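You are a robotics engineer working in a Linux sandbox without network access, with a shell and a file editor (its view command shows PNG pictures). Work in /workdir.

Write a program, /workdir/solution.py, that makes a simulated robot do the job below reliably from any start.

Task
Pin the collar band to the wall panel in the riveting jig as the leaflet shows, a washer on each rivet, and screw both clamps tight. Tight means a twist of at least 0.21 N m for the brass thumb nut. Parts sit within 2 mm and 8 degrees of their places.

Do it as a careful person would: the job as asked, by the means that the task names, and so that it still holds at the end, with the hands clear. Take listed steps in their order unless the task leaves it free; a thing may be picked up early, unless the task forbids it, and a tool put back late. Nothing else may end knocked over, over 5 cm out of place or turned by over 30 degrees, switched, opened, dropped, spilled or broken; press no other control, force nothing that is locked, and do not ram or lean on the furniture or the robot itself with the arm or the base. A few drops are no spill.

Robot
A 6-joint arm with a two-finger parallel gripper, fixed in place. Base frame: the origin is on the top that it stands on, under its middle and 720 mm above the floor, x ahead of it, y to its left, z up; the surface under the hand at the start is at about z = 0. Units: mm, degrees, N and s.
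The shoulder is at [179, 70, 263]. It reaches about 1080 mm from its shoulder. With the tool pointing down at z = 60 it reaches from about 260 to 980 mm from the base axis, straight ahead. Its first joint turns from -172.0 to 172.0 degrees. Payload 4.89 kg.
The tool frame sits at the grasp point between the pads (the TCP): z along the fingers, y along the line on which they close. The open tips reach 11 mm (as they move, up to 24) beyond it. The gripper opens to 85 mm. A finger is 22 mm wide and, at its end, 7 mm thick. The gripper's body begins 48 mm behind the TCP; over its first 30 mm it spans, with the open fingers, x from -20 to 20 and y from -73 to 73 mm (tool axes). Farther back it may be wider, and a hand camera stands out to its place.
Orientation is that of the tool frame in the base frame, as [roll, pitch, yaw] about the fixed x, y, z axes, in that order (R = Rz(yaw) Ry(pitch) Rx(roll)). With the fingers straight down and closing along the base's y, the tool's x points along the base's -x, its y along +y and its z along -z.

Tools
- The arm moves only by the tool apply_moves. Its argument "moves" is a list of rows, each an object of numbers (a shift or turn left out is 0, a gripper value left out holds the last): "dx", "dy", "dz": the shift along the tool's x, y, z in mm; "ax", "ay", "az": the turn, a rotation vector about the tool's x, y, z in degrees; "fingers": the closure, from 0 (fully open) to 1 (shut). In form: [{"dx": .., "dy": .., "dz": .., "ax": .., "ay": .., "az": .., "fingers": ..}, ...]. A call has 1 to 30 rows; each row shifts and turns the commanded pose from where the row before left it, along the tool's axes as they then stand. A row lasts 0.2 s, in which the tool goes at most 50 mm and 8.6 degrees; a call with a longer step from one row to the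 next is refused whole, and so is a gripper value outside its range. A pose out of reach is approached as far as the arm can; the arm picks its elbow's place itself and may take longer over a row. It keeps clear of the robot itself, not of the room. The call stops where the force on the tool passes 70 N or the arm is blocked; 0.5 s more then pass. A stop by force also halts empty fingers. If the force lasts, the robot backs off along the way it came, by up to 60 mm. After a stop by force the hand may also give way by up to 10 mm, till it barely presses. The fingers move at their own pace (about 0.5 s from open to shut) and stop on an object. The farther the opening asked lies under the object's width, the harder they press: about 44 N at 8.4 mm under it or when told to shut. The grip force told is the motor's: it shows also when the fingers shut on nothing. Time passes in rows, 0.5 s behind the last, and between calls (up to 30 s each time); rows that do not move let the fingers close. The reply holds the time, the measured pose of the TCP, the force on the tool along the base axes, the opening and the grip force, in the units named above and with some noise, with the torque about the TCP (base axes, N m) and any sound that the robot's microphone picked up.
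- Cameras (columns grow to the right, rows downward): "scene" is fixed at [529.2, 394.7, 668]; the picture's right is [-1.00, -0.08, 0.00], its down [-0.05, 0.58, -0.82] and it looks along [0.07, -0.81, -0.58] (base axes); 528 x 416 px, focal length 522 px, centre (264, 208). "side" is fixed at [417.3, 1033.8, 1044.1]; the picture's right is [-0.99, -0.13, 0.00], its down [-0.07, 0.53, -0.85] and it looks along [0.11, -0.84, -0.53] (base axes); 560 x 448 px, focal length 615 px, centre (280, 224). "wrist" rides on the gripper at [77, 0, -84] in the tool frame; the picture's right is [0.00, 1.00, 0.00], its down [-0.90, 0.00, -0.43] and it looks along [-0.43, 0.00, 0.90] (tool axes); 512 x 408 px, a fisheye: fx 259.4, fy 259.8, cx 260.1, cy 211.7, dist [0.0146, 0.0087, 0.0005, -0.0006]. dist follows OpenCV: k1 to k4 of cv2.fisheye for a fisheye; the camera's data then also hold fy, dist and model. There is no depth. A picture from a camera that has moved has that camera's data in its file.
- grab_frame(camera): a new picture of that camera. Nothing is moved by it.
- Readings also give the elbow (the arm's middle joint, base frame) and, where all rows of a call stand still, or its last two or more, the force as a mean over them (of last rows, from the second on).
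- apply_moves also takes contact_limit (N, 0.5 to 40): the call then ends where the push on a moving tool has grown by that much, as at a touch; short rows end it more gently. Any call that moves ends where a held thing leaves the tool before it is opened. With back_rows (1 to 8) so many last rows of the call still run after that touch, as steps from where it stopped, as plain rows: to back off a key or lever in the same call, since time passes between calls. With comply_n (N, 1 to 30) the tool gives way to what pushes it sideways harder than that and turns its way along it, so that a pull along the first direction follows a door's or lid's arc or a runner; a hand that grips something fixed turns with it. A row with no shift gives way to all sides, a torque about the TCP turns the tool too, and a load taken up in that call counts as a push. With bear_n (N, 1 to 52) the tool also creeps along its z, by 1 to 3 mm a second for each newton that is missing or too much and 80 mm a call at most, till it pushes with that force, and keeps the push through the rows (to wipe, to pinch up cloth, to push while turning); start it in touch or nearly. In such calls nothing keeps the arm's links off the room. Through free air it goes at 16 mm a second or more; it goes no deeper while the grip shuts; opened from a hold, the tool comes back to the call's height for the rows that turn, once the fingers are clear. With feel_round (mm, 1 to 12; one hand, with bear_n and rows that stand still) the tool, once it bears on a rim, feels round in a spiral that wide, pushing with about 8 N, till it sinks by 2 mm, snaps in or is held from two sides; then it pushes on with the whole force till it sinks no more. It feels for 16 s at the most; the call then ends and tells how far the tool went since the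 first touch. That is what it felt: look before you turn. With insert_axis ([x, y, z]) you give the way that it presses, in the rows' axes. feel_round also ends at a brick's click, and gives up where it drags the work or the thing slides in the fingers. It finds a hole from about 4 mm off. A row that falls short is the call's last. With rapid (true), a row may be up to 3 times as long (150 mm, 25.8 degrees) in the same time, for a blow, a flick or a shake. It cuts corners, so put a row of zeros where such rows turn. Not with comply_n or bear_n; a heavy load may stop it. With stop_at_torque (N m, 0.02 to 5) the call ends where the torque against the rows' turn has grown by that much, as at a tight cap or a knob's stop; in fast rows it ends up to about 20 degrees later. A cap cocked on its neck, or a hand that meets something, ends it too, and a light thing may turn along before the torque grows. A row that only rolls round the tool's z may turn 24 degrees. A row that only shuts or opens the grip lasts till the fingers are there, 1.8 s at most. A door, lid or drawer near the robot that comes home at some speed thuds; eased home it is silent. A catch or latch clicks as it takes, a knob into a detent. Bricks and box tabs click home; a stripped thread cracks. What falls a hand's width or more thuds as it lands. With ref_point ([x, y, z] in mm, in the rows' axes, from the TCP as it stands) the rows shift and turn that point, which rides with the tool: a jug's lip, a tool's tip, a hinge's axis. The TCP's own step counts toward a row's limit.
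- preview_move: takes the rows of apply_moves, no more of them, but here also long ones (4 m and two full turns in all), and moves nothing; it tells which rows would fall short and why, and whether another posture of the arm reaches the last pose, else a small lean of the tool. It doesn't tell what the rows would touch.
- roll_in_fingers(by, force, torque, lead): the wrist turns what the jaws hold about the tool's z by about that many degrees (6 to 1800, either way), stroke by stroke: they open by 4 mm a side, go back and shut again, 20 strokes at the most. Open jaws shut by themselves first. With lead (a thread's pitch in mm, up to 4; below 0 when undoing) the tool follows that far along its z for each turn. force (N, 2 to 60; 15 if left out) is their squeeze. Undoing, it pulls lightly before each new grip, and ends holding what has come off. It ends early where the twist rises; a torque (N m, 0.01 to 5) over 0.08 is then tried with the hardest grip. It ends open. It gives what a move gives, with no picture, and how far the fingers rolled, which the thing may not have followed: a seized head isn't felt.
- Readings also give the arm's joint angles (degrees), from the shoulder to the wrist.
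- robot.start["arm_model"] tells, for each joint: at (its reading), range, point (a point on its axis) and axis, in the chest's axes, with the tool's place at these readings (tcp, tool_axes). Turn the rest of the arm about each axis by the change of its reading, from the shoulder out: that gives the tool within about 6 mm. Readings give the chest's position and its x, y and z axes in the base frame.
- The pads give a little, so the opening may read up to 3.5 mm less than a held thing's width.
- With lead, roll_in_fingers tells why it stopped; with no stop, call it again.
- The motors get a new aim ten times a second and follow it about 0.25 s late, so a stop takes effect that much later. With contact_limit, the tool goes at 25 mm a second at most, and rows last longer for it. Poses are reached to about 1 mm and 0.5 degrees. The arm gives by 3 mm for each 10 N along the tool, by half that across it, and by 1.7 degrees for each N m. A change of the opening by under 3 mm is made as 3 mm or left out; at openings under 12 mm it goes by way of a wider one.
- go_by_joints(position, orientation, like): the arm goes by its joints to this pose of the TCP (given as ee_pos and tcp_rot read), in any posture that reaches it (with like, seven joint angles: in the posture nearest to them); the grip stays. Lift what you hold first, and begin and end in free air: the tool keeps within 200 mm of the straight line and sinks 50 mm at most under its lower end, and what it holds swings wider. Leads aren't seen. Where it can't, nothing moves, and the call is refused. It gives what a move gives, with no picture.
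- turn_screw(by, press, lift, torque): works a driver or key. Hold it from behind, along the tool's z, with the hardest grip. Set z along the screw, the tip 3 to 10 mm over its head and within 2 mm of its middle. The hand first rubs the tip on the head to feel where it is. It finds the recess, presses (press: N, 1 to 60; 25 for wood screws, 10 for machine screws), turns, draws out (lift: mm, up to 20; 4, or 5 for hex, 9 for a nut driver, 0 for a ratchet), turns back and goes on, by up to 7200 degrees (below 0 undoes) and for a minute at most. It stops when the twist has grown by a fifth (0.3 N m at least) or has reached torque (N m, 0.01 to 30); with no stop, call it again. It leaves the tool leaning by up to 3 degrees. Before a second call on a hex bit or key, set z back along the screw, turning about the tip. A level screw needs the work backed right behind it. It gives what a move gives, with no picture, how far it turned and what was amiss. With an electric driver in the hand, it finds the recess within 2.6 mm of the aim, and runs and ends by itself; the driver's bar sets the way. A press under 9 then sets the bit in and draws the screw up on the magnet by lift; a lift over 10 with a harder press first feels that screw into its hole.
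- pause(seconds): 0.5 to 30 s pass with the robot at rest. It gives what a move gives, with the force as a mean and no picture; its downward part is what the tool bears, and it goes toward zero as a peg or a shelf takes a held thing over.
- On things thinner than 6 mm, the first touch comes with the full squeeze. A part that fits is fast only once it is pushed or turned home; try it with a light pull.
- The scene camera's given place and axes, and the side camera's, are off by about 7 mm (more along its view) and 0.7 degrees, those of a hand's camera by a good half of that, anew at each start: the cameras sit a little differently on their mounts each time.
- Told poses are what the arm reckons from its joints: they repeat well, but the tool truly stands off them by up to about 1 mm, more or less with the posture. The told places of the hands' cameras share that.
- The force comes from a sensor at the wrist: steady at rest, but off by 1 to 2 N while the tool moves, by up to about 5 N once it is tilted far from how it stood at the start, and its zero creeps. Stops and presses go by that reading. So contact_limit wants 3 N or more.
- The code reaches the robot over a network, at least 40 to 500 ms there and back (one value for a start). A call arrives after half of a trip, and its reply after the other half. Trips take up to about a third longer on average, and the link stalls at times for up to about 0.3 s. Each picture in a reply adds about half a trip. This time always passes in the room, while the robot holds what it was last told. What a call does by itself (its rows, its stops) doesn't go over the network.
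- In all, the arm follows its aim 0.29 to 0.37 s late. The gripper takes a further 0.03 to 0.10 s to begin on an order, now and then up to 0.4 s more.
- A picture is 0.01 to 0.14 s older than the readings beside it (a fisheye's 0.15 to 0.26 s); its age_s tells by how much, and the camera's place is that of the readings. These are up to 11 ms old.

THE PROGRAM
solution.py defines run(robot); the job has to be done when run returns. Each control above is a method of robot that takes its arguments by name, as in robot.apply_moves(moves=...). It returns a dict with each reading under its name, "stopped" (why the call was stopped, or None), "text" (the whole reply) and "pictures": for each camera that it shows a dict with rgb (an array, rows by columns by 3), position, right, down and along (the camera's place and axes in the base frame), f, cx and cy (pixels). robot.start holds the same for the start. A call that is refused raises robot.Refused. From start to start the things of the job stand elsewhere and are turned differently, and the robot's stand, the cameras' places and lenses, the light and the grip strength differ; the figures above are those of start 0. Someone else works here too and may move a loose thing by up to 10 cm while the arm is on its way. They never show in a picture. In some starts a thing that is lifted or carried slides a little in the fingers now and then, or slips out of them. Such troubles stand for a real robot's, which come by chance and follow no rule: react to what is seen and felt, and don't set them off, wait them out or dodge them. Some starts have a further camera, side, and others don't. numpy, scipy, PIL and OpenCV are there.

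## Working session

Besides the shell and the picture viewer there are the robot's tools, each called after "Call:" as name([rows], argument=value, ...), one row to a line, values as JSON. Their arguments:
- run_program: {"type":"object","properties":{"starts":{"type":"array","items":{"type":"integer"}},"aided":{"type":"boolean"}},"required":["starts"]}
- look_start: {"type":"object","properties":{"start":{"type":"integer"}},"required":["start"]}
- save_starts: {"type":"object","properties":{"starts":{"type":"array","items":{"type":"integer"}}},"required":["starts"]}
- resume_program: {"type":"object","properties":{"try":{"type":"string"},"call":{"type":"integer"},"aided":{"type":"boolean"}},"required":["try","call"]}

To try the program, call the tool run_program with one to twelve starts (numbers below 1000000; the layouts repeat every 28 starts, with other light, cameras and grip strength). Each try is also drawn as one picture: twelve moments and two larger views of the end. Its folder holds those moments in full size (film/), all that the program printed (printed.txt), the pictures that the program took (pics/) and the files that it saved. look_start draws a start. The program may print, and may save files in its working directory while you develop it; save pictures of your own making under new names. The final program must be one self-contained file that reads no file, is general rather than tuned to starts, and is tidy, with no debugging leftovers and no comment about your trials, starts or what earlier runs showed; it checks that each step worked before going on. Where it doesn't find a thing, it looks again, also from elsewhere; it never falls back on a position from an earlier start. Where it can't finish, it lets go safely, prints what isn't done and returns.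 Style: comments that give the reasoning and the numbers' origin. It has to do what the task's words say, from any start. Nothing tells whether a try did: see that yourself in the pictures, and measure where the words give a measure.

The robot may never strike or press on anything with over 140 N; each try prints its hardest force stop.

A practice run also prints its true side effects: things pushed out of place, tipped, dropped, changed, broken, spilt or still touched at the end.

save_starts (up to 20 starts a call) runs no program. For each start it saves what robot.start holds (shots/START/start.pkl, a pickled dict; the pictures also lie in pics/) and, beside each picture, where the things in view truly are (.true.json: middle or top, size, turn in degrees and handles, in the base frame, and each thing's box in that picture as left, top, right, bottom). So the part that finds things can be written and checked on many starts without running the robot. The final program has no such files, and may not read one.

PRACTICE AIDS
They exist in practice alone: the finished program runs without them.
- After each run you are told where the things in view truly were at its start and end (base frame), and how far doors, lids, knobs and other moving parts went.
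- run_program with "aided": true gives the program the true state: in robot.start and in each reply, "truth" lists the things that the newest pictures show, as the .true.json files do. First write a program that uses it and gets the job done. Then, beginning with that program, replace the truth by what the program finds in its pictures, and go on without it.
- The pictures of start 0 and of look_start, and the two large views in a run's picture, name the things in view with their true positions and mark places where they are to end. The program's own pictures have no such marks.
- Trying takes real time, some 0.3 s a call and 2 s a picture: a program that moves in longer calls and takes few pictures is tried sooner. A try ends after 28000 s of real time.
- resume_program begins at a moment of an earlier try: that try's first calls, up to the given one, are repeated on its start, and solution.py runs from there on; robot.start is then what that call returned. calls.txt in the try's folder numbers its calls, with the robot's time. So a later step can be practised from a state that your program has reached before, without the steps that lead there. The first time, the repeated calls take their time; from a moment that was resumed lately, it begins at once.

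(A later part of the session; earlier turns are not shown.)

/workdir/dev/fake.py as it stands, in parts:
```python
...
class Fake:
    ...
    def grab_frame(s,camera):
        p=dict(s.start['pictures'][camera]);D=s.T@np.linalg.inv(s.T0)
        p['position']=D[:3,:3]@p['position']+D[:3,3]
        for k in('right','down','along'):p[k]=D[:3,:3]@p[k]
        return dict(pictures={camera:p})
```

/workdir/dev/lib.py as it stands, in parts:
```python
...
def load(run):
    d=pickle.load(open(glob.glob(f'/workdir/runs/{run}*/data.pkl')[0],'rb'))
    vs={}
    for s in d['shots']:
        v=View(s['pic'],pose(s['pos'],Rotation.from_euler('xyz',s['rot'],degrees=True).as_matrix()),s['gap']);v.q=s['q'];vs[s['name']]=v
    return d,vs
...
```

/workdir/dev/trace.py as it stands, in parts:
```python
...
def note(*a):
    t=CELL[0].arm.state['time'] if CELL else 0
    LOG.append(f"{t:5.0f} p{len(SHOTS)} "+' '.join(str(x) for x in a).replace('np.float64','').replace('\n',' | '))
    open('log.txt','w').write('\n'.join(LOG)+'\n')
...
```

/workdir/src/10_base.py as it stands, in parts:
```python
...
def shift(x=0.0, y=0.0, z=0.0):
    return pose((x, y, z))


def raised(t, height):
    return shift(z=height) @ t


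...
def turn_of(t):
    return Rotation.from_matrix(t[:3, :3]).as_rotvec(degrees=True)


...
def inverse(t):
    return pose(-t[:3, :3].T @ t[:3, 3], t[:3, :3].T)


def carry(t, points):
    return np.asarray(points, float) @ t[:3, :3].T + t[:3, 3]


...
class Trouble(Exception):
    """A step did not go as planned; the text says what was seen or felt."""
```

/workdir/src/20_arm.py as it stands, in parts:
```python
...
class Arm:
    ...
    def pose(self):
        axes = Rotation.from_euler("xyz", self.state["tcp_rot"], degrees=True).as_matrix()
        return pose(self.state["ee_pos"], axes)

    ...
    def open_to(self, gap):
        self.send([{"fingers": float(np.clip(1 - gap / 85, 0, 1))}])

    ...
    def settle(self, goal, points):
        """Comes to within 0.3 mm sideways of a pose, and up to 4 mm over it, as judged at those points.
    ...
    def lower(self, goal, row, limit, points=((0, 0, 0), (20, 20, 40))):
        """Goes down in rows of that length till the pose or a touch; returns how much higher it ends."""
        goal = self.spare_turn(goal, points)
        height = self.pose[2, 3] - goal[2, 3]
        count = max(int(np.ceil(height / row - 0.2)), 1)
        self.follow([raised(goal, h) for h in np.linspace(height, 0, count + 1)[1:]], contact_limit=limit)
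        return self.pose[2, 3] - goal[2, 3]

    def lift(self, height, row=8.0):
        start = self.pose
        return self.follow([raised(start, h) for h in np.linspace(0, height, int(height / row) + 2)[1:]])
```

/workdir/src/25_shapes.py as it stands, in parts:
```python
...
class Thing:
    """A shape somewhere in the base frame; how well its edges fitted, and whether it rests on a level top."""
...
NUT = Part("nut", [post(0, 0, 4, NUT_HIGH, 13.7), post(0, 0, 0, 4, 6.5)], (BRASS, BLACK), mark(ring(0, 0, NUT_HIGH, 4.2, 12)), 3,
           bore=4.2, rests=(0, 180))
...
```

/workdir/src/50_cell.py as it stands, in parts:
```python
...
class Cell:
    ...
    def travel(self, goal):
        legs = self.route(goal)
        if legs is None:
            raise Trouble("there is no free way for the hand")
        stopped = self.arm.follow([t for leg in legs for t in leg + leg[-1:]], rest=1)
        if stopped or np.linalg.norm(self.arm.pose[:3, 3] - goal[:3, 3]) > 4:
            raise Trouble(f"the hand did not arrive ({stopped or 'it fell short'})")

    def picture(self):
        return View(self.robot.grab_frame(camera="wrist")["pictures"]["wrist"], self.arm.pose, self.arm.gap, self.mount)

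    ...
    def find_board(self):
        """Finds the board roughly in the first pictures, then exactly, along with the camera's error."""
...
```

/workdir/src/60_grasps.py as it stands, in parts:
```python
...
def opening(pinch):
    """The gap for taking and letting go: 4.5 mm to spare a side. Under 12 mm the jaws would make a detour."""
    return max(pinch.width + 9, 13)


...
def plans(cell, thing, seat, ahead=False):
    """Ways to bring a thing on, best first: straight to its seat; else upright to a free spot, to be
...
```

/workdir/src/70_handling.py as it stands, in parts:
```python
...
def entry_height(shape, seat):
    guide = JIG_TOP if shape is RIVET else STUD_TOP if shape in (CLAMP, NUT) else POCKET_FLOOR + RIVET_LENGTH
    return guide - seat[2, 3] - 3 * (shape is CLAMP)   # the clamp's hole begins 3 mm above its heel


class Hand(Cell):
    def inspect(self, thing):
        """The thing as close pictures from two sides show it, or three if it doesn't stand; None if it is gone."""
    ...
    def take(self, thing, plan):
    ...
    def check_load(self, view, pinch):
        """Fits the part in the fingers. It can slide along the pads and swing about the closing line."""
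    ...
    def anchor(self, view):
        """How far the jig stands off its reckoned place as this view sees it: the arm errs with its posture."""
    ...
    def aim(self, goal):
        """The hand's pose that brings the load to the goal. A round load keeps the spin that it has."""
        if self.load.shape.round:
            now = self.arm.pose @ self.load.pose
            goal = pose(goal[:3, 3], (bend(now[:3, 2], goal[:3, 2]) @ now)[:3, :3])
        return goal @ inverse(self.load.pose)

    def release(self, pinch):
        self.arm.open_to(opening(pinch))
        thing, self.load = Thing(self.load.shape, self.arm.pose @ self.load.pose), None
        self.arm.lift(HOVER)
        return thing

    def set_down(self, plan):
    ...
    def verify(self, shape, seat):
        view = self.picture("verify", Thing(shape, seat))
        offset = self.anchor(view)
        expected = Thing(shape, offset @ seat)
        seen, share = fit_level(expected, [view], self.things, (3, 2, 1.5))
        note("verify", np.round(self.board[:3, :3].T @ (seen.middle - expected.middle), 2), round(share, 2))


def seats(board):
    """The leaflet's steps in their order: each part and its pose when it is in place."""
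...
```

```bash
cd /workdir && cat src/50_cell.py src/60_grasps.py src/70_handling.py
```

```text
# ---------------------------------------------------------------------------
# The cell: what is where, and how to move and look without touching it
# ---------------------------------------------------------------------------

def rows_between(a, b):
    """About how many rows it takes from one pose to another."""
    return max(np.linalg.norm(b[:3, 3] - a[:3, 3]) / Arm.ROW_MM, np.linalg.norm(turn_of(inverse(a) @ b)) / Arm.ROW_DEG)


SURVEY = (-300, 100), (-280, -40), (-60, -50), (170, -50), (360, -50), (360, 140), (170, 140), (-60, 140)


class Cell:
    def __init__(self, robot):
        self.robot, self.arm = robot, Arm(robot)
        self.mount = np.eye(4)   # the hand camera's true place in its told frame
        self.board = None
        self.fixtures, self.loose, self.seated = [], [], []
        self.load = None         # the part in the fingers, in the tool frame
        wrist = robot.start["pictures"]["wrist"]
        self.eye = carry(inverse(self.arm.pose), wrist["position"])

    def set_board(self, board):
        self.board = board
        self.fixtures = [Thing(s, board) for s in (BENCH, WALLS, LEAFLET, BOARD, JIG, POSTS, WOODWORK)]
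        self.fixtures.append(Thing(STAND, np.eye(4)))

    @property
    def things(self):
        return self.fixtures + self.seated + self.loose

    def room(self, t, gap, within, load=None, skip=None):
        """The clearance of the hand and its load at a pose; 0 if the arm can't stand there."""
        solved = self.arm.solve(t)
        if solved is None:
            return 0.0
        joints = np.vstack([solved[1], carry(t, (0, 0, -190))])
        links = np.vstack([np.linspace(a, b, 5) for a, b in zip(joints, joints[1:])])
        if any(thing.clearance(links, 70) < 70 for thing in self.fixtures[:3]):   # the housings' radius is 60 mm
            return 0.0
        for mover in [Thing(hand_shape(round(gap)), t)] + ([Thing(load.shape, t @ load.pose)] if load else []):
            for thing in self.things:
                if thing is not skip and within > 0:
                    within = mover.gap_to(thing, within)
        return within

    def route(self, goal):
        """Legs of poses to the goal that keep clear of everything: direct, else over a higher way."""
        start, gap = self.arm.pose, self.arm.gap
        need = 0.7 * min(self.room(t, gap, 14, self.load) for t in (start, goal))
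        over_jig = carry(self.board, (40, 0, 0))[:2]
        far = np.linalg.norm((goal - start)[:2, 3]) > 70   # on long ways, pass over parts that are not known yet
        for height, detour in itertools.product((85 * far, 105, 130, 200, 350), (False, True)):
            high = [raised(t, max(height - t[2, 3], 0)) for t in (start, goal)]
            if detour:
                high.insert(1, pose((*over_jig, max(height, 130)), hand_down(heading(goal[:3, 0]))[:3, :3]))
            stops = [start, *high, goal]
            legs = [self.arm.path(a, b) for a, b in zip(stops, stops[1:]) if not np.allclose(a, b)]
            if all(legs) and all(self.room(t, gap, need, self.load) >= need
                                 for t in itertools.chain(*[halved([start] + sum(legs, []))[1:-1]])):
                return legs
        return None

    def travel(self, goal):
        legs = self.route(goal)
        if legs is None:
            raise Trouble("there is no free way for the hand")
        stopped = self.arm.follow([t for leg in legs for t in leg + leg[-1:]], rest=1)
        if stopped or np.linalg.norm(self.arm.pose[:3, 3] - goal[:3, 3]) > 4:
            raise Trouble(f"the hand did not arrive ({stopped or 'it fell short'})")

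    def picture(self):
        return View(self.robot.grab_frame(camera="wrist")["pictures"]["wrist"], self.arm.pose, self.arm.gap, self.mount)

    def look_at(self, point, distance, unlike=(), yaws=range(0, 360, 15), sights=((20, 0), (12, 28), (12, -28), (-8, 0))):
        """A picture of the point from the nearest free place that differs from the earlier views.

        A sight is where the point lies for the camera: degrees towards the fingers and sideways."""
        start, options = self.arm.pose, []
        for yaw, pitch, (inward, sideways) in itertools.product(yaws, (0, -20, 20, 40), sights):
            sight = carry(turn(-Y * inward) @ turn(X * sideways), Z)
            t = shift(*point) @ hand_down(yaw + heading(self.board[:3, 0]), pitch) @ shift(*-(self.eye + distance * sight))
            direction = t[:3, :3] @ sight
            apart = min([angle(direction, point - view.eye) for view in unlike], default=90)
            options.append((rows_between(start, t) + max(35 - apart, 0) + max(angle(direction, -Z) - 35, 0)
                            + abs(pitch) / 10 + abs(inward - 20) / 20, t))
        for _, t in sorted(options, key=lambda option: option[0]):
            in_sight = not any(thing.hides(point[None], carry(t, self.eye))[0] for thing in self.fixtures[:5])
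            if in_sight and self.room(t, self.arm.gap, 15, self.load) >= 15 and self.route(t):
                self.travel(t)
                return self.picture()
        return None

    def find_board(self):
        """Finds the board roughly in the first pictures, then exactly, along with the camera's error."""
        arm = self.arm
        first = [View(p, arm.pose if name == "wrist" else None, arm.gap)
                 for name, p in self.robot.start["pictures"].items() if name != "side"]
        self.set_board(search_board(first, (100, 0), 900, np.arange(0, 360, 3), 10))
        jig = carry(self.board, (0, 17, JIG_TOP + 1))
        views = [self.look_at(jig, 380, sights=[(12, 0)], yaws=(90, 270))]
        for cell, reach, yaws in ((5, 90, np.arange(-8, 8.1, 1)), (2, 10, np.arange(-1, 1.1, 0.5))):
            self.set_board(search_board(views, self.board[:2, 3], reach, heading(self.board[:3, 0]) + yaws, cell))
        facing = heading(self.board[:3, :3].T @ arm.pose[:3, 0])
        onward = -1 if arm.state["joint angles"][6] > 0 else 1
        for k in range(3):
            views.append(self.look_at(carry(self.board, (0, 17, JIG_TOP + 1)), 210, sights=[(15, 0)], yaws=[facing - 90 * k * onward]))
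        views = [view for view in views if view]
        self.calibrate(views, (16, 12, 8, 5, 3, 2, 1.5))
        around = self.survey()
        self.calibrate(views + around, (5, 3, 2, 1.5))
        self.scan(views[1:] + around, jig, 900)

    def survey(self, spots=SURVEY):
        """Pictures of the board and the bench round it."""
        views = []
        for x, y in spots:
            point = carry(self.board, (x, y, 20))
            views.append(self.look_at(point, 250, sights=[(8, 0)], yaws=(90, 270)) or self.look_at(point, 250))
        return [view for view in views if view]

    def calibrate(self, views, reaches):
        """Fits the board's place and the camera's mount. Each view may be off by the arm's 0.3 mm."""
        def arrange(n):
            things = [Thing(s, self.board @ nudge(n[:6])) for s in (JIG, POSTS)]
            return [(things[0], view, shift(*own) @ view.told @ self.mount @ nudge(n[6:12]), things[1:])
                    for view, own in zip(views, n[12:].reshape(-1, 3))]

        numbers, shares = fit_edges(arrange, [10, 10, 0, 0, 0, 3, 4, 4, 6, 0.5, 0.5, 0.5] + [0.3] * 3 * len(views), reaches)
        self.set_board(self.board @ nudge(numbers[:6]))
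        self.mount = self.mount @ nudge(numbers[6:12])
        for view in views:
            view.mount(self.mount)
        return shares

    def scan(self, views, middle, radius):
        """Replaces what is known of the loose parts round a point by what the views show there."""
        def within(point):
            return (np.linalg.norm((point - middle)[:2]) < radius
                    and inside(carry(inverse(self.board), point), ((-560, -280, -5), (560, 340, 80)), np.zeros(3)))

        self.loose = [thing for thing in self.loose if not within(thing.middle)
                      or not any(view.shows(thing.middle[None] + 3 * Z, self.fixtures)[0] for view in views)]
        known = self.things + [Thing(shape, self.board) for shape in TRIM]
        for view in views:
            take_tint(view, self.board, known)
        found = find_parts(views, known, within, 2 if radius > 200 else 12)
        self.loose += found
        return found


def halved(poses):
    """The poses, with one half way between each two."""
    middles = [pose((a[:3, 3] + b[:3, 3]) / 2, a[:3, :3]) for a, b in zip(poses, poses[1:])]
    return [t for pair in zip(poses, middles) for t in pair] + poses[-1:]


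# ---------------------------------------------------------------------------
# Choosing how to take a part and where to bring it
# ---------------------------------------------------------------------------

# A way to pinch a part, in its own frame: the point between the pads, the directions in which they
# may close, the width there, how far the fingertips go below the point, how far the point lies
# towards the camera (which then sees the part past the pads), the tilts about the closing line at
# which the part can be laid down, and a cost.
Pinch = collections.namedtuple("Pinch", "point across width depth forward lays cost")
ROUND = [carry(turn(Z * a), X) for a in range(0, 360, 15)]
PINCHES = {
    RIVET: [Pinch((0, 0, 17), ROUND, 6, 4.5, 5, (0, 100, -100), 0), Pinch((0, 0, 13), ROUND, 6, 3.1, 0, (0, 100, -100), 3),
            Pinch((0, 0, 15), ROUND, 6, 2.7, 0, (0, 100, -100), 6), Pinch((0, 0, 18), ROUND, 6, 2.2, 0, (0, 100, -100), 12)],
    WASHER: [Pinch((0, 0, 0.8), ROUND, 16.3, 5, 2, (0,), 0), Pinch((0, 0, 0.8), ROUND, 16.3, 0.6, 4, (0,), 10)],
    NUT: [Pinch((0, 0, z), ROUND, 27.4, depth, 0, (0, 90, -90), cost)
          for z, depth, cost in ((9.5, 4.5, 0), (12, 4.5, 4), (9.5, 2.5, 5), (12, 2, 12))],
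    CLAMP: [Pinch((x, 0, z), (Y, -Y), 22, depth, 0, (0,), abs(x + 3) + cost)
            for x in (-3, 5, -12, -20) for z, depth, cost in ((8.5, 4.5, 0), (11, 3, 8))]
    + [Pinch((-1.2, 0, 8.5), (X, -X), 51.6, 4.5, forward, (0, 90, -90), 40 + abs(forward)) for forward in (0, 6, -6)],
    PANEL: [Pinch((x, 68.25, 11), (Y, -Y), SHEET, 7.5, 0, (0,), abs(x) / 2) for x in range(-80, 81, 20)],
    BAND: [Pinch((x, -20.25, 9.5), (Y, -Y), SHEET, 6, 0, (0,), abs(x) / 2) for x in range(-80, 81, 10)],
}
PITCHES = -40, 56   # beyond these the camera, or the box opposite it, hangs lower than the fingertips
WASHER_DROP = 5.5   # the fingertips reach under a washer, so it is let go this much above its seat
HOVER = 32.0        # from this high the camera sees the part under the fingertips

# hand is the tool's pose at the grasp; goal is the part's pose where it is let go, its seat if final.
Plan = collections.namedtuple("Plan", "pinch hand goal final")


def opening(pinch):
    """The gap for taking and letting go: 4.5 mm to spare a side. Under 12 mm the jaws would make a detour."""
    return max(pinch.width + 9, 13)


def grasps(thing):
    """(cost, pinch, tool pose) for every way of taking a thing, whether there is room or not."""
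    for pinch in PINCHES[thing.shape]:
        for y in np.array(pinch.across) @ thing.pose[:3, :3].T:
            if abs(y[2]) > 0.6:
                continue
            z = unit(y * y[2] - Z)
            plumb = pose(carry(thing.pose, pinch.point), np.column_stack([np.cross(y, z), y, z]))
            own = heading((-thing.pose[:3, 2] @ z, -thing.pose[:3, 2] @ plumb[:3, 0]))
            for pitch in [own] + [p for p in (0, 15, -15, 25, -30, 35, 45, 55) if abs(p - own) > 8]:
                if PITCHES[0] <= pitch <= PITCHES[1]:
                    # A pitched pad dips a corner. The point then lies in the middle of that corner.
                    sine, cosine = abs(np.sin(np.radians(pitch))), np.cos(np.radians(pitch))
                    from_side = min(pinch.depth / (2 * sine + 1e-9), 11)
                    from_tip = (pinch.depth - from_side * sine) / cosine
                    x = pinch.forward if abs(pitch) < 10 else np.sign(pitch) * (from_side - 11)
                    hand = plumb @ turn(Y * pitch) @ shift(-x, 0, from_tip - tip_reach(pinch.width))
                    yield pinch.cost + abs(pitch - own) / 2 + max(-pitch, 0) / 2 + 20 * abs(y[2]), pinch, hand


def fit_cost(cell, hand, pinch):
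    """Infinite if the open hand can't come straight down to this pose; else more for less room."""
    if cell.arm.solve(hand, 12) is None or cell.arm.solve(raised(hand, HOVER + 20), 12) is None:
        return np.inf
    room = 4.0
    for height in (2, 12, HOVER):
        room = cell.room(raised(hand, height), opening(pinch), room)
        if room < 2:
            return np.inf
    return 5 * (4 - room) + max(abs(cell.arm.solve(hand)[0][5]) - 120, 0) / 10


def cheapest(options, extra):
    """The options (cost, ...) with extra(option) added, in order; that is worked out only as needed."""
    waiting = []
    for option in sorted(options, key=lambda option: option[0]) + [(np.inf,)]:
        waiting.sort(key=lambda entry: entry[0])
        while waiting and waiting[0][0] <= option[0]:
            yield waiting.pop(0)
        cost = option[0] + extra(option) if np.isfinite(option[0]) else np.inf
        if np.isfinite(cost):
            waiting.append((cost, *option[1:]))


def seating(cell, thing, pinch, hand, seat):
    """The seat, spun to suit the hand if the part is round; None if it can't be reached with this grasp."""
    shape, back = thing.shape, inverse(thing.pose) @ hand
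    askew = angle(back[:3, 2], -Z)
    if askew > {NUT: 1, PANEL: 60, BAND: 60}.get(shape, 31) or thing.tilt > (10 if shape.round else 40):
        return None
    seat = raised(seat, WASHER_DROP * (shape is WASHER))
    goals = [seat @ turn(Z * a) for a in (range(0, 360, 15) if shape.round else (0,))]
    options = [(np.linalg.norm(turn_of(inverse(hand) @ goal @ back)) / 40, goal) for goal in goals]
    for _, goal in cheapest(options, lambda option: fit_cost(cell, option[1] @ back, pinch)):
        return goal
    return None


def free_spots(cell, thing):
    """Places on the board or the bench where the thing can lie well clear of all else, nearest first."""
    others = [other for other in cell.things[1:] if other is not thing and other.shape is not BOARD]
    spots = [carry(cell.board, (x, y, BOARD_TOP if -116 < y < 184 else 0))
             for x in range(-380, 381, 40) for y in (-190, -85, 105, 130, 155, 250)]
    margin = 30 + (0 if thing.shape in SHEETS else thing.shape.radius)
    for spot in sorted(spots, key=lambda spot: np.linalg.norm(spot - thing.middle)):
        if 380 < np.linalg.norm((spot - cell.arm.hub)[:2]) < 800 \
                and all(other.clearance(spot[None] + 6 * Z, margin) >= margin for other in others):
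            yield spot


def laying(thing, pinch, hand, lay):
    """How to set a thing so held on level ground with that tilt: (cost, the hand's pose over the spot).

    It may be let go up to 15 degrees short of that tilt and up to 4 mm high; else the cost is infinite."""
    hold = inverse(hand) @ thing.pose
    wanted = wrap(lay - heading((-hold[2, 2], -hold[0, 2])))
    pitch = np.clip(wanted, PITCHES[0] + 6, PITCHES[1] - 6)
    over = hand_down(0, pitch) @ shift(*-carry(hold, thing.shape.middle))
    lowest = carry(over @ hold, thing.shape.corners)[:, 2].min()
    drop = max(lowest + 0.5 - carry(over, hand_shape(round(pinch.width)).corners)[:, 2].min(), 0)
    cost = abs(wanted - pitch) + 4 * drop + 100 * (lay != 0) if abs(wanted - pitch) < 15 and drop < 4 else np.inf
    return cost, raised(over, drop - lowest)


def lying_places(cell, thing, pinch, hand, over, spots):
    """The poses that the thing gets at those spots where the hand has room to set it down."""
    back = inverse(thing.pose) @ hand
    for spot in spots:
        options = [(abs(wrap(yaw - heading(hand[:3, 0]))) / 30, shift(*spot) @ turn(Z * yaw) @ over) for yaw in range(0, 360, 30)]
        for _, there in cheapest(options, lambda option: fit_cost(cell, option[1], pinch)):
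            lifted = Thing(thing.shape, raised(there @ inverse(back), 6))
            if all(lifted.gap_to(other, 5) >= 5 for other in cell.things if other is not thing):
                yield there @ inverse(back)


def plans(cell, thing, seat, ahead=False):
    """Ways to bring a thing on, best first: straight to its seat; else upright to a free spot, to be
    taken anew there; else on its side to a free spot from where it can be stood up."""
    options = [(cost + rows_between(cell.arm.pose, hand) / 6, pinch, hand) for cost, pinch, hand in grasps(thing)]
    if ahead:
        options = [option for option in options if np.isfinite(laying(thing, *option[1:], 0)[0])]
    usable = {}

    def kind(hand):
        """Grasps that differ only in a round part's spin lead to the same places."""
        return tuple(np.round((inverse(hand) @ thing.pose)[:3, 2 * thing.shape.round:] * 5).astype(int).flat)

    def extra(option):
        _, pinch, hand = option
        shut = Thing(hand_shape(round(pinch.width + 1.6)), hand)   # the pads must meet the part at the pinch alone
        if kind(hand) in usable or shut.clearance(carry(thing.pose, thing.shape.edge), 1) == 0:
            return np.inf
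        return fit_cost(cell, hand, pinch)

    for cost, pinch, hand in cheapest(options, extra):
        if kind(hand) not in usable:
            usable[kind(hand)] = cost, pinch, hand
            goal = seating(cell, thing, pinch, hand, seat)
            if goal is not None:
                yield Plan(pinch, hand, goal, True)
    spots = list(itertools.islice(free_spots(cell, thing), 8))
    ways = [(cost + more, lay, pinch, hand, over) for cost, pinch, hand in usable.values()
            for lay in pinch.lays[:1 if ahead else None] for more, over in [laying(thing, pinch, hand, lay)] if np.isfinite(more)]
    for _, lay, pinch, hand, over in sorted(ways, key=lambda way: way[0])[:12]:
        for goal in itertools.islice(lying_places(cell, thing, pinch, hand, over, spots), 12):
            if lay == 0 or next(plans(cell, Thing(thing.shape, goal), seat, True), None):
                yield Plan(pinch, hand, goal, False)
                break


# ---------------------------------------------------------------------------
# Handling one part
# ---------------------------------------------------------------------------

# How far above its seat a part meets what guides it: the pocket's rim, the rivets' tips, the stud's end.
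def entry_height(shape, seat):
    guide = JIG_TOP if shape is RIVET else STUD_TOP if shape in (CLAMP, NUT) else POCKET_FLOOR + RIVET_LENGTH
    return guide - seat[2, 3] - 3 * (shape is CLAMP)   # the clamp's hole begins 3 mm above its heel


class Hand(Cell):
    def inspect(self, thing):
        """The thing as close pictures from two sides show it, or three if it doesn't stand; None if it is gone."""
        views, sheet = [], thing.shape in SHEETS
        for count in range(3):
            views.append(self.look_at(thing.middle + 4 * Z, 215 if sheet else 160, views))
            views = [view for view in views if view]
            if count and views:
                found = self.scan(views, thing.middle, 110 if sheet else 35)
                same = [other for other in found if other.shape is thing.shape]
                if not same:
                    return None
                thing = min(same, key=lambda other: np.linalg.norm(other.middle - thing.middle))
                if thing.rests and thing.tilt < 10:
                    break
        return thing if views else None

    def confirm(self, thing, view):
        """The thing shifted on the level to where the view shows it."""
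        others = [other for other in self.things if other is not thing]
        seen, share = fit_level(thing, [view], others, (4, 3, 2, 1.5))
        note("confirm", np.round(seen.middle - thing.middle, 1), round(share, 2), round(thing.fit, 2))
        if share < 0.6 * thing.fit:
            raise Trouble(f"the {thing.shape.name} is no longer where it was")
        return seen

    def take(self, thing, plan):
        arm = self.arm
        arm.open_to(opening(plan.pinch))
        self.travel(raised(plan.hand, HOVER))
        seen = self.confirm(thing, self.picture("take", thing))
        hand = seen.pose @ inverse(thing.pose) @ plan.hand
        left = arm.lower(raised(hand, 4), 3, 6) + 4
        if left < 5:
            left = arm.lower(hand, 1, 4)
        note("down", round(left, 1), arm.state["stopped"], np.round((inverse(hand) @ arm.pose)[:3, 3], 1))
        if left > 1.8:
            raise Trouble(f"the fingers met something beside the {thing.shape.name}")
        off = (inverse(arm.pose) @ hand)[:3, 3] * (1, 0, 1)   # the pads centre the part along y
        arm.open_to(0)
        note("shut", arm.gap, arm.state["grasp_force"], arm.state["contact_force"])
        if not plan.pinch.width - 4 < arm.gap < plan.pinch.width + 2:
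            raise Trouble(f"the fingers shut to {arm.gap:.0f} mm on the {thing.shape.name}")
        self.loose.remove(thing)
        self.load = Thing(thing.shape, shift(*off) @ inverse(hand) @ seen.pose)
        stopped = arm.lift(HOVER)
        note("lifted", stopped, arm.gap, arm.state["contact_force"])

    def check_load(self, view, pinch):
        """Fits the part in the fingers. It can slide along the pads and swing about the closing line."""
        centre = shift(*carry(self.load.pose, pinch.point))

        def held(n):
            return Thing(self.load.shape, centre @ nudge(n) @ inverse(centre) @ self.load.pose)

        def arrange(n):
            return [(Thing(self.load.shape, view.hand @ held(n).pose), view, view.camera, self.things)]

        slack = (2, 1, 1, 3, 3, 1) if self.load.shape in SHEETS else (1.5, 0.3, 0.3, 1, 2, 0 if self.load.shape.round else 1)
        numbers, (share,) = fit_edges(arrange, slack, (5, 3, 2, 1.5))
        note("load", np.round(numbers, 2), round(share, 2))
        self.load = held(numbers)
        return share

    def anchor(self, view):
        """How far the jig stands off its reckoned place as this view sees it: the arm errs with its posture."""
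        marks = self.fixtures[4:6]
        others = self.things + ([Thing(self.load.shape, view.hand @ self.load.pose)] if self.load else [])

        def arrange(n):
            return [(Thing(t.shape, shift(*n) @ t.pose), view, view.camera, [o for o in others if o is not t]) for t in marks]

        numbers, shares = fit_edges(arrange, (0.6, 0.6, 0.3), (3, 2, 1.5))
        note("anchor", np.round(self.board[:3, :3].T @ numbers, 2), np.round(shares, 2))
        return shift(*numbers)

    def aim(self, goal):
        """The hand's pose that brings the load to the goal. A round load keeps the spin that it has."""
        if self.load.shape.round:
            now = self.arm.pose @ self.load.pose
            goal = pose(goal[:3, 3], (bend(now[:3, 2], goal[:3, 2]) @ now)[:3, :3])
        return goal @ inverse(self.load.pose)

    def release(self, pinch):
        self.arm.open_to(opening(pinch))
        thing, self.load = Thing(self.load.shape, self.arm.pose @ self.load.pose), None
        self.arm.lift(HOVER)
        return thing

    def set_down(self, plan):
        hand = plan.goal @ inverse(self.load.pose)
        self.travel(raised(hand, HOVER))
        self.arm.lower(raised(hand, 4), 4, 6)
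        left = self.arm.lower(raised(hand, -1), 1, 3)
        note("set down", round(left - 1, 1), self.arm.state["stopped"])
        thing = self.release(plan.pinch)
        self.loose.append(thing)
        return thing

    def insert(self, plan):
        arm, shape = self.arm, self.load.shape
        entry = entry_height(shape, plan.goal)
        self.travel(raised(plan.goal @ inverse(self.load.pose), entry + 9))
        for attempt in range(4):
            view = self.picture("insert", None)
            self.check_load(view, plan.pinch)
            hand = self.aim(self.anchor(view) @ plan.goal)
            arm.go(raised(hand, entry + 6))
            arm.lower(raised(hand, entry + 2.5), 1.8, 4)
            note("off", np.round(self.board[:3, :3].T @ (arm.pose - hand)[:3, 3], 2), np.round(turn_of(inverse(hand) @ arm.pose), 2))
            left = arm.lower(hand, 1, 4)
            note("in", round(left, 1), "of", entry, arm.state["stopped"], arm.state["contact_force"], arm.state["torque"])
            if left < max(entry - 5, 1) or shape is NUT:
                return
            arm.lift(entry + 9 - left)
        raise Trouble(f"the {shape.name} did not go on")

    def screw(self):
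        for _ in range(8):
            z = self.arm.pose[2, 3]
            self.arm.state = self.robot.roll_in_fingers(by=720, force=15, torque=0.3, lead=1.25)
            note("roll", round(self.arm.pose[2, 3] - z, 1), self.arm.state["stopped"], self.arm.state["text"][-420:])
            if self.arm.state["stopped"]:
                break

    def verify(self, shape, seat):
        view = self.picture("verify", Thing(shape, seat))
        offset = self.anchor(view)
        expected = Thing(shape, offset @ seat)
        seen, share = fit_level(expected, [view], self.things, (3, 2, 1.5))
        note("verify", np.round(self.board[:3, :3].T @ (seen.middle - expected.middle), 2), round(share, 2))


def seats(board):
    """The leaflet's steps in their order: each part and its pose when it is in place."""
    return ([(RIVET, board @ shift(x, 0, POCKET_FLOOR)) for x in POCKETS]
            + [(PANEL, board @ shift(z=JIG_TOP)), (BAND, board @ shift(z=JIG_TOP + SHEET))]
            + [(WASHER, board @ shift(x, 0, JIG_TOP + 2 * SHEET)) for x in POCKETS]
            + [(CLAMP, board @ shift(x, 0, JIG_TOP) @ turn(Z * heading((-x, 0)))) for x in STUDS]
            + [(NUT, board @ shift(x, 0, JIG_TOP + CLAMP_HIGH)) for x in STUDS])


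def run(robot):
    cell = Hand(robot)
    cell.find_board()
    for shape, seat in seats(cell.board):
        thing = None
        for attempt in range(8):
            if thing is None:
                same = [t for t in cell.loose if t.shape is shape]
                if not same:
                    cell.scan(cell.survey(), cell.board[:3, 3], 900)
                    continue
                thing = max(same, key=lambda t: t.fit + t.rests - t.tilt / 100)
            thing = cell.inspect(thing)
            if thing is None:
                note("gone")
                continue
            plan = next(plans(cell, thing, seat), None)
            note("==", shape.name, np.round(carry(inverse(cell.board), thing.middle), 1), round(thing.tilt), thing.info,
                 plan and (plan.final, plan.pinch.cost, round(np.degrees(np.arcsin(plan.hand[2, 0])))))
            try:
                cell.take(thing, plan)
            except Trouble as trouble:
                note("TROUBLE", trouble)
                cell.arm.open_to(opening(plan.pinch))
                cell.arm.lift(20)
                continue
            if not plan.final:
                thing = cell.set_down(plan)
                continue
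            cell.insert(plan)
            if shape is NUT:
                cell.screw()
            cell.release(plan.pinch)
            cell.verify(shape, seat)
            cell.seated.append(Thing(shape, seat))
            break
```

```bash
cd /workdir && cat dev/lib.py dev/trace.py dev/washer.py dev/plantest.py dev/fake.py build.sh; ls runs; ls runs/011*
```

```text
import glob,pickle,sys
for f in sorted(glob.glob('/workdir/src/*.py')): exec(compile(open(f).read(),f,'exec'))
def load(run):
    d=pickle.load(open(glob.glob(f'/workdir/runs/{run}*/data.pkl')[0],'rb'))
    vs={}
    for s in d['shots']:
        v=View(s['pic'],pose(s['pos'],Rotation.from_euler('xyz',s['rot'],degrees=True).as_matrix()),s['gap']);v.q=s['q'];vs[s['name']]=v
    return d,vs
def crop(v,P,r=40,k=6,label=None,marks=None):
    c=np.round(v.project(P)).astype(int)
    im=cv2.copyMakeBorder(v.rgb[:,:,::-1].astype(np.uint8),r+300,r+300,r+300,r+300,cv2.BORDER_CONSTANT)
    c=np.clip(c,-290,700)
    im=cv2.resize(im[c[1]+300:c[1]+2*r+300,c[0]+300:c[0]+2*r+300],(2*r*k,2*r*k),interpolation=cv2.INTER_CUBIC)
    for px,col in marks or []:
        for q in (px-c+r+0.5)*k-0.5:
            if np.abs(q).max()<1e4: cv2.circle(im,tuple(np.round(q*8).astype(int)),8,col,-1,cv2.LINE_AA,3)
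    if label: cv2.putText(im,label,(3,14),0,0.5,(255,255,0),1)
    return im
def sheet(ims,n,name='/workdir/v/a.png'):
    ims=list(ims)+[np.zeros_like(ims[0])]*(-len(ims)%n)
    cv2.imwrite(name,np.vstack([np.hstack(ims[i:i+n]) for i in range(0,len(ims),n)]))
np.set_printoptions(suppress=True,linewidth=170)
DATA=['009_start0','009_start5']+['010_start%d'%n for n in (3,22,6,8,21,12,1,17)]
def load2(run):
    exec(open('/workdir/dev/fake.py').read(),globals())
    d=pickle.load(open(f'/workdir/runs/{run}/data.pkl','rb'))
    cell=Cell(Fake(int(run.split('start')[1].split('_')[0])%28));cell.set_board(d['board']);cell.mount=d['mount']
    vs=[]
    for s in d['shots']:
        v=View(s['pic'],s['hand'],s['gap'],d['mount']);v.name=s['name'];v.truth=s['truth'];vs.append(v)
    p=[t for t in d['truth'] if 'panel' in t['name']][0]
    d['B']=shift(*p['centre'][:2])@turn(Z*p['yaw'])@shift(297,-107.7)
    return d,cell,vs
def recal(cell,vs):
    cell.calibrate(vs[:12],(5,3,2,1.5))
    for v in vs: v.mount(cell.mount)
SH={'rivet':RIVET,'nut':NUT,'clamp':CLAMP,'washer':WASHER,'panel':PANEL,'band':BAND}
def true_thing(t):
    s=SH[t['name'].split()[-1]]
    return Thing(s,shift(*t['centre'])@turn(Z*(t['yaw']+180*(s is CLAMP)))@(turn(Y*3.3) if s is CLAMP else np.eye(4))@shift(*-s.middle))
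def report(found,truth,cell,d,only=None):
    out=[];left=list(found)
    for t in truth:
        k=t['name'].split()[-1]
        if k not in SH or (only and not only(t)): continue
        c=np.array(t['centre'])
        m=[f for f in left if f.shape.name==k and np.linalg.norm(f.middle-c)<12]
        if not m: out.append(f"MISSED {k} {t['centre']} tilt {t['tilt']}");continue
        f=m[0];left.remove(f);e=f.middle-c
        if np.abs(e).max()>2.2 or abs(f.tilt-t['tilt'])>5 or (t['tilt']<4 and not f.info[3]): out.append(f"{k} {t['centre']} err {np.round(e,1)} tilt {f.tilt:.0f}/{t['tilt']} {f.info}")
    return out+[f"EXTRA {f.shape.name} {np.round(carry(inverse(cell.board),f.middle))} {f.info}" for f in left]
def overlay(v,things,others=(),col=(0,255,0)):
    return [(v.project(carry(t.pose,t.shape.edge[visible_edges(t,v,[o for o in others if o is not t])])),col) for t in things]
def shots(run):
    S=pickle.load(open(f'/workdir/runs/{run}/shots.pkl','rb'));out=[None]
    un=lambda t:t and Thing(SH[t[0]],t[1])
    for s in S:
        v=View(s['pic'],s['hand'],s['gap'],s['mount']);v.name=s['name'];v.truth=s['truth'];v.board=s['board'];v.thing=un(s['thing']);v.load=un(s['load'])
        v.loose=[un(t) for t in s['loose']];v.seated=[un(t) for t in s['seated']]
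        v.fixtures=[] if v.board is None else [Thing(x,v.board) for x in (BENCH, WALLS, LEAFLET, BOARD, JIG, POSTS, WOODWORK)]
        v.held=v.load and Thing(v.load.shape,v.hand@v.load.pose);out.append(v)
    return out
def show(v,label,r=52,k=3,lines=True):
    ts=[t for t in (v.held,v.thing) if t];c=ts[0].middle if ts and ts[0].shape not in SHEETS else carry(v.hand,(0,0,35))
    al=v.fixtures+v.seated+ts
    return crop(v,c,r,k,label,overlay(v,ts,al)+overlay(v,v.fixtures[4:6],al,(255,0,255)) if lines else None)


import pickle,time,traceback
LOG=[];SHOTS=[];CELL=[]
def note(*a):
    t=CELL[0].arm.state['time'] if CELL else 0
    LOG.append(f"{t:5.0f} p{len(SHOTS)} "+' '.join(str(x) for x in a).replace('np.float64','').replace('\n',' | '))
    open('log.txt','w').write('\n'.join(LOG)+'\n')
def _pack(t): return t and (t.shape.name,t.pose.copy())
def _picture(self,name='look',thing=None):
    if not CELL: CELL.append(self)
    g=self.robot.grab_frame(camera='wrist');p=g['pictures']['wrist']
    SHOTS.append(dict(name=name,pic=p,hand=self.arm.pose,gap=self.arm.gap,mount=self.mount,board=self.board,truth=g.get('truth'),thing=_pack(thing),
        load=_pack(self.load),loose=[_pack(t) for t in self.loose],seated=[_pack(t) for t in self.seated]))
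    return View(p,self.arm.pose,self.arm.gap,self.mount)
Cell.picture=_picture
_run=run
def run(robot):
    np.set_printoptions(suppress=True,linewidth=200)
    t0=time.time()
    try: _run(robot)
    except Exception: note(traceback.format_exc()[-700:]);print(traceback.format_exc()[-300:])
    pickle.dump(SHOTS,open('shots.pkl','wb'))
    print('seated',len(CELL[0].seated),'sim',round(CELL[0].arm.state['time']),'real',round(time.time()-t0),'pics',len(SHOTS))


def run(robot):
    cell=Hand(robot);arm=cell.arm
    cell.survey=lambda: [v for v in [cell.look_at(carry(cell.board,(x,y,20)),250) for x,y in((300,-40),(300,120),(60,-60),(60,140))] if v]
    cell.find_board()
    seat=seats(cell.board)[9][1]
    strategies=[(21,3,14.5,0),(21,10,14.5,0),(21,20,14.5,0),(21,10,0,0),(21,10,14.5,20),(25,10,13,0),(21,30,14.5,0),(21,5,0,0)]
    for w in range(2):
        th=cell.inspect([t for t in cell.loose if t.shape is WASHER and t.middle[2]>20][0])
        plan=next(plans(cell,th,seat))
        arm.open_to(25);cell.travel(raised(plan.hand,HOVER));arm.lower(raised(plan.hand,4),3,6);arm.lower(plan.hand,1,4);arm.open_to((13.5,0)[w])
        note('peg',plan.pinch.depth,arm.gap,arm.state['grasp_force'],arm.force);cell.loose.remove(th)
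        arm.lift(30);note('up',arm.gap)
        spot=next(s for s in free_spots(cell,th) if s[2]>5)
        t=shift(*spot)@pose(axes=arm.pose[:3,:3])@shift(0,0,-tip_reach(16))
        cell.travel(raised(t,40));note('there',arm.gap);arm.lower(raised(t,1),3,5);arm.open_to(25);arm.lift(30)
        th=Thing(WASHER,shift(*spot));cell.loose.append(th)
        for pre,press,ask,pitch in strategies[w*4:w*4+4]:
            th=cell.inspect(th)
            if th is None: note('lost');break
            yaw=heading(t[:3,0])
            t=shift(*th.pose[:3,3])@hand_down(yaw,pitch)@shift(9 if pitch else 0,0,-tip_reach(pre))
            arm.open_to(pre);cell.travel(raised(t,HOVER));arm.settle(raised(t,4),((0,0,24),))
            left=arm.lower(raised(t,-3),1,3);f0=arm.force[2]
            arm.send([dict(dz=max((press-f0)/2.6,0.9))]) if press>4 else None
            f1=arm.force[2];arm.open_to(ask)
            a=(pre,press,ask,pitch),'left',round(left-3,1),'F',f0,f1,'gap',arm.gap,arm.state['grasp_force'],arm.force
            s=arm.lift(40);g=arm.gap
            s2=arm.go(shift(60,0,0)@arm.pose,arm.pose)
            note(*a,'lifted',g,arm.gap,s,s2)
            arm.lower(raised(t,1),4,5);arm.open_to(25);arm.lift(30)
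exec(open('dev/lib.py').read());exec(open('dev/seats.py').read());exec(open('dev/fake.py').read())
import time
def one(run):
    L=pickle.load(open(f'v/{run}.pkl','rb'));cell=Cell(Fake(int(run.split('start')[1])%28));cell.set_board(L[-1])
    cell.loose=[Thing(SH[n],p,f,r) for n,p,f,r in L[:-1]];out=[];T=time.time()
    for shape,seat in seats(cell.board):
        c=[t for t in cell.loose if t.shape is shape]
        if not c: out.append('no '+shape.name);continue
        th=max(c,key=lambda t:t.fit);txt=''
        for k in range(4):
            t=time.time();p=next(plans(cell,th,seat),None);dt=time.time()-t
            if p is None: txt+=f' NONE tilt {th.tilt:.0f} {np.round(carry(inverse(cell.board),th.middle))}';break
            pit=lambda h:round(np.degrees(np.arcsin(h[2,0])))
            h2=p.goal@inverse(th.pose)@p.hand
            if not p.final or p.pinch.cost or abs(pit(p.hand))>5 or dt>2: txt+=f" [{th.tilt:.0f}° c{p.pinch.cost:.0f} p{pit(p.hand)}>{pit(h2)} {dt:.0f}s]"
            cell.loose.remove(th)
            if p.final: break
            g=p.goal
            if angle(g[:3,2],Z)<20: g=shift(*g[:2,3],carry(g,shape.corners)[:,2].min())@turn(Z*heading(g[:3,0]))
            th=Thing(shape,g);cell.loose.append(th)
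        cell.seated.append(Thing(shape,seat))
        if txt: out.append(shape.name+txt)
    return f"{run} {time.time()-T:.0f}s: "+'; '.join(out)
from multiprocessing import Pool
with Pool(2) as p:
    for r in p.imap_unordered(one,DATA): print(r,flush=True)
"""A kinematic stand-in for the robot, for catching plain errors before a run."""
import pickle,json,numpy as np
from scipy.spatial.transform import Rotation
class Fake:
    class Refused(Exception): pass
    def __init__(s,n):
        s.start=pickle.load(open(f'/workdir/shots/{n}/start.pkl','rb'))
        tr=json.load(open(f'/workdir/shots/{n}/pics/000_scene.true.json'));s.start['truth']=tr if isinstance(tr,list) else tr['things']
        s.st=dict(s.start);s.T=np.eye(4);s.T[:3,3]=s.st['ee_pos'];s.T[:3,:3]=Rotation.from_euler('xyz',s.st['tcp_rot'],degrees=True).as_matrix();s.T0=s.T.copy()
    def apply_moves(s,moves,**k):
        for m in moves:
            d=np.eye(4);d[:3,3]=[m.get(a,0) for a in('dx','dy','dz')];r=[m.get(a,0) for a in('ax','ay','az')]
            assert np.linalg.norm(d[:3,3])<=50 and np.linalg.norm(r)<=8.6,m
            d[:3,:3]=Rotation.from_rotvec(r,degrees=True).as_matrix();s.T=s.T@d
            if 'fingers' in m: s.st['finger_gap']=85*(1-m['fingers'])
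        s.st=dict(s.st,ee_pos=list(s.T[:3,3]),tcp_rot=list(Rotation.from_matrix(s.T[:3,:3]).as_euler('xyz',degrees=True)),time=s.st['time']+.2*len(moves)+.8)
        return s.st
    def grab_frame(s,camera):
        p=dict(s.start['pictures'][camera]);D=s.T@np.linalg.inv(s.T0)
        p['position']=D[:3,:3]@p['position']+D[:3,3]
        for k in('right','down','along'):p[k]=D[:3,:3]@p[k]
        return dict(pictures={camera:p})
#!/bin/sh
cd /workdir && cat src/*.py $1 > solution.py && python3 -c "import ast;ast.parse(open('solution.py').read())" && (python3 -m pyflakes solution.py 2>/dev/null | head)
003_start3
004_start9
005_start37
006_start37
007_start24
008_start24
009_start0
009_start22
009_start3
009_start5
010_start1
010_start12
010_start17
010_start21
010_start22
010_start3
010_start6
010_start8
011_start16
011_start18
011_start9
012_start16
012_start5
013_start16
013_start18
runs/011_start16:
calls.txt
film
film.png
log.txt
pics
printed.txt
shots.pkl
solution.py

runs/011_start18:
calls.txt
film
film.png
log.txt
pics
printed.txt
shots.pkl
solution.py

runs/011_start9:
calls.txt
film
film.png
log.txt
pics
printed.txt
shots.pkl
solution.py
```

View /workdir/start0/pics/000_scene.png

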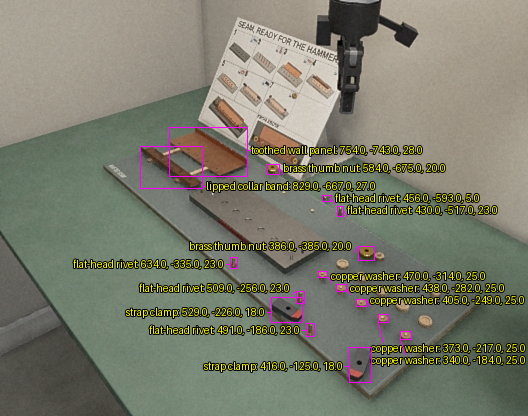

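```bash
cd /workdir && tail -n 45 runs/011_start16/log.txt | cut -c1-220; wc -l runs/011_start16/calls.txt; tail -n 60 runs/011_start16/calls.txt | cut -c1-150
```

```text
  587 p86 shut 0.0 24.6 [-0.3, 0.8, 3.2]
  587 p86 TROUBLE the fingers shut to 0 mm on the washer
  595 p88 == washer [405.3  -1.1  12.8] 0 (294, 0.99, 0.9, True, 2) (True, 10, 0)
  601 p89 confirm [ 0.  -0.1  0. ] 0.98 0.9
  606 p89 down -0.4 None [ 0.3 -0.7  0.4]
  608 p89 shut 0.0 24.4 [-0.7, -0.4, 2.9]
  608 p89 TROUBLE the fingers shut to 0 mm on the washer
  616 p91 == washer [405.2  -2.6  12.8] 0 (296, 0.99, 0.92, True, 2) (True, 10, 0)
  622 p92 confirm [0.2 0.  0. ] 0.98 0.92
  627 p92 down 0.7 None [-0.6 -0.7 -0.7]
  628 p92 shut 0.0 25.5 [-0.8, -0.3, 1.1]
  628 p92 TROUBLE the fingers shut to 0 mm on the washer
  635 p94 == clamp [380.3 111.1  17.9] 3 (2505, 0.92, 0.78, True, 2) (True, 16, 25)
  642 p95 confirm [-0.9  0.3  0. ] 0.66 0.78
  647 p95 down -0.3 None [ 0.4 -0.3  0.6]
  648 p95 shut 22.1 34.6 [-0.6, -0.6, -0.3]
  650 p95 lifted None 22.1 [-0.5, -0.1, -2.3]
  657 p96 load [ 1.42  0.18  0.02 -0.05 -1.44  0.32] 0.95
  657 p96 anchor [0.38 0.13 0.05] [1.   0.97]
  660 p96 off [-0.1  -0.07 26.04] [0.   0.26 0.17]
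  666 p96 in 0.9 of 23.0 None [-1.3, 0.3, 1.2] [-0.04, -0.21, -0.12]
  669 p97 anchor [ 0.37  0.08 -0.04] [1.   0.55]
  669 p97 verify [ 1.06 -0.31  0.  ] 0.97
  682 p100 == clamp [238.4 178.2  17.9] 3 (3709, 0.87, 0.76, True, 3) (True, 0, -4)
  691 p101 confirm [-0.1  0.6  0. ] 0.64 0.76
  696 p101 down 0.0 None [ 0.7  0.7 -0.1]
  698 p101 shut 22.1 34.6 [-0.4, 0.0, 0.0]
  700 p101 lifted None 22.1 [-0.5, -0.3, -0.8]
  705 p102 load [ 0.59 -0.18 -0.   -0.95  1.    0.62] 0.79
  705 p102 anchor [ 0.06  0.1  -0.13] [1. 0.]
  708 p102 off [-0.26 -0.52 25.67] [-0.15 -0.11  0.17]
  711 p102 in 21.0 of 23.0 stopped in row 7: the force on the tool changed by as much as was asked; the commanded pose now lies on the row's line, as far along as the tool got [-0.3, 0.3, -1.3] [0.03, -0.04, -0.03]
  712 p103 load [-0.02  0.07 -0.02 -0.25  0.32  0.29] 0.83
  712 p103 anchor [ 0.12  0.19 -0.01] [1. 0.]
  715 p103 off [-0.09  0.07 25.88] [-0.01 -0.1  -0.03]
  717 p103 in 21.4 of 23.0 stopped in row 7: the force on the tool changed by as much as was asked; the commanded pose now lies on the row's line, as far along as the tool got [-0.3, 0.3, 0.4] [0.08, 0.01, 0.0]
  718 p104 load [-0.13 -0.15 -0.01 -0.48 -0.05 -0.26] 0.81
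  718 p104 anchor [0.27 0.02 0.02] [1. 0.]
  722 p104 off [ 0.07 -0.08 25.27] [-0.18  0.17  0.19]
  724 p104 in 21.5 of 23.0 stopped in row 7: the force on the tool changed by as much as was asked; the commanded pose now lies on the row's line, as far along as the tool got [0.0, 0.3, 0.9] [0.09, 0.06, -0.01]
  725 p105 load [-0.07  0.16 -0.02 -0.17  0.33  0.01] 0.82
  725 p105 anchor [0.38 0.18 0.09] [1. 0.]
  728 p105 off [ 0.25  0.67 26.12] [0.06 0.2  0.22]
  730 p105 in 21.3 of 23.0 stopped in row 8: the force on the tool changed by as much as was asked; the commanded pose now lies on the row's line, as far along as the tool got [0.1, 0.2, -0.7] [0.03, 0.01, 0.0]
  732 p105 Traceback (most recent call last): |   File "solution.py", line 1413, in run |     try: _run(robot) |          ~~~~^^^^^^^ |   File "solution.py", line 1386, in run |     cell.insert(plan) |     ~~~~~~~~~~~^^^
387 runs/011_start16/calls.txt
328 621.5 s apply_moves
329 621.9 s grab_frame
330 625.0 s apply_moves
331 626.8 s apply_moves
332 628.1 s apply_moves
333 629.5 s apply_moves
334 631.1 s apply_moves
335 632.7 s apply_moves
336 633.0 s grab_frame
337 635.4 s apply_moves
338 635.8 s grab_frame
339 637.8 s apply_moves
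340 641.6 s apply_moves
341 642.0 s grab_frame
342 645.1 s apply_moves
343 646.9 s apply_moves
344 648.3 s apply_moves
345 650.2 s apply_moves
346 656.6 s apply_moves
347 657.0 s grab_frame
348 658.3 s apply_moves
349 659.7 s apply_moves
350 665.8 s apply_moves
351 667.2 s apply_moves
352 669.1 s apply_moves
353 669.4 s grab_frame
354 673.3 s apply_moves
355 673.8 s grab_frame
356 677.0 s apply_moves
357 677.3 s grab_frame
358 681.6 s apply_moves
359 682.0 s grab_frame
360 684.0 s apply_moves
361 691.0 s apply_moves
362 691.5 s grab_frame
363 694.6 s apply_moves
364 696.5 s apply_moves
365 697.9 s apply_moves
366 699.8 s apply_moves
367 705.2 s apply_moves
368 705.6 s grab_frame
369 706.9 s apply_moves
370 708.2 s apply_moves
371 710.6 s apply_moves
372 711.9 s apply_moves
373 712.2 s grab_frame
374 713.6 s apply_moves
375 714.9 s apply_moves
376 717.1 s apply_moves
377 718.5 s apply_moves
378 718.9 s grab_frame
379 720.2 s apply_moves
380 721.5 s apply_moves
381 723.7 s apply_moves
382 725.1 s apply_moves
383 725.5 s grab_frame
384 726.8 s apply_moves
385 728.1 s apply_moves
386 730.5 s apply_moves
387 731.8 s apply_moves
```

```bash
cd /workdir && cat > dev/nuts.py <<'EOF'


def insert2(self, plan):
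    arm, shape = self.arm, self.load.shape
    entry = entry_height(shape, plan.goal)
    self.travel(raised(plan.goal @ inverse(self.load.pose), entry + 9))
    view = self.picture("insert", None)
    self.check_load(view, plan.pinch)
    hand = self.aim(self.anchor(view) @ plan.goal)
    pts = [self.load.pose[:3, 3]]
    for dx, dy in [(0,0),(.7,0),(-.7,0),(0,.7),(0,-.7)]:
        h = shift(*(self.board[:3,:3] @ (dx,dy,0))) @ hand
        arm.settle(raised(h, entry + 2.5), pts)
        note("off", np.round(self.board[:3, :3].T @ (carry(arm.pose, pts[0]) - carry(hand, pts[0])), 2), np.round(turn_of(inverse(hand) @ arm.pose), 2))
        left = arm.lower(h, 1, 4, pts)
        note("in", round(left, 1), "of", entry, bool(arm.state["stopped"]), arm.state["contact_force"], arm.state["torque"])
        if left < max(entry - 5, 1) or shape is NUT:
            return
        arm.lift(5)
    raise Trouble("no")


def run(robot):
    cell=Hand(robot);arm=cell.arm
    cell.find_board()
    for shape, seat in seats(cell.board)[12:]:
        thing=None
        for attempt in range(5):
            thing = thing or max([t for t in cell.loose if t.shape is shape], key=lambda t: t.fit + t.rests - t.tilt / 100)
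            thing = cell.inspect(thing)
            if thing is None: note('gone');continue
            plan = next(plans(cell, thing, seat), None)
            note("==", shape.name, np.round(carry(inverse(cell.board), thing.middle), 1), round(thing.tilt), thing.info,
                 plan and (plan.final, plan.pinch.cost, round(np.degrees(np.arcsin(plan.hand[2, 0])))))
            try: cell.take(thing, plan)
            except Trouble as trouble:
                note("TROUBLE", trouble);arm.open_to(opening(plan.pinch));arm.lift(20);continue
            if not plan.final:
                thing = cell.set_down(plan);continue
            insert2(cell,plan)
            if shape is NUT:
                for k in range(14):
                    z = arm.pose[2, 3]
                    arm.state = robot.roll_in_fingers(by=360, force=15, torque=0.3, lead=1.25)
                    note("roll", round(arm.pose[2, 3] - z, 1), arm.state["stopped"], arm.state["text"] if k<1 or arm.state['stopped'] else arm.state['text'][:200], list(arm.state) if k==0 else '')
                    g=robot.grab_frame(camera='wrist');note([ (t['centre'],t['tilt']) for t in g['truth'] if 'nut' in t['name']])
                    if arm.state["stopped"]: break
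            cell.release(plan.pinch)
            cell.verify(shape, seat)
            cell.seated.append(Thing(shape, seat))
            break
EOF
./build.sh "dev/nuts.py dev/trace.py"
```

```text
(no output)
```

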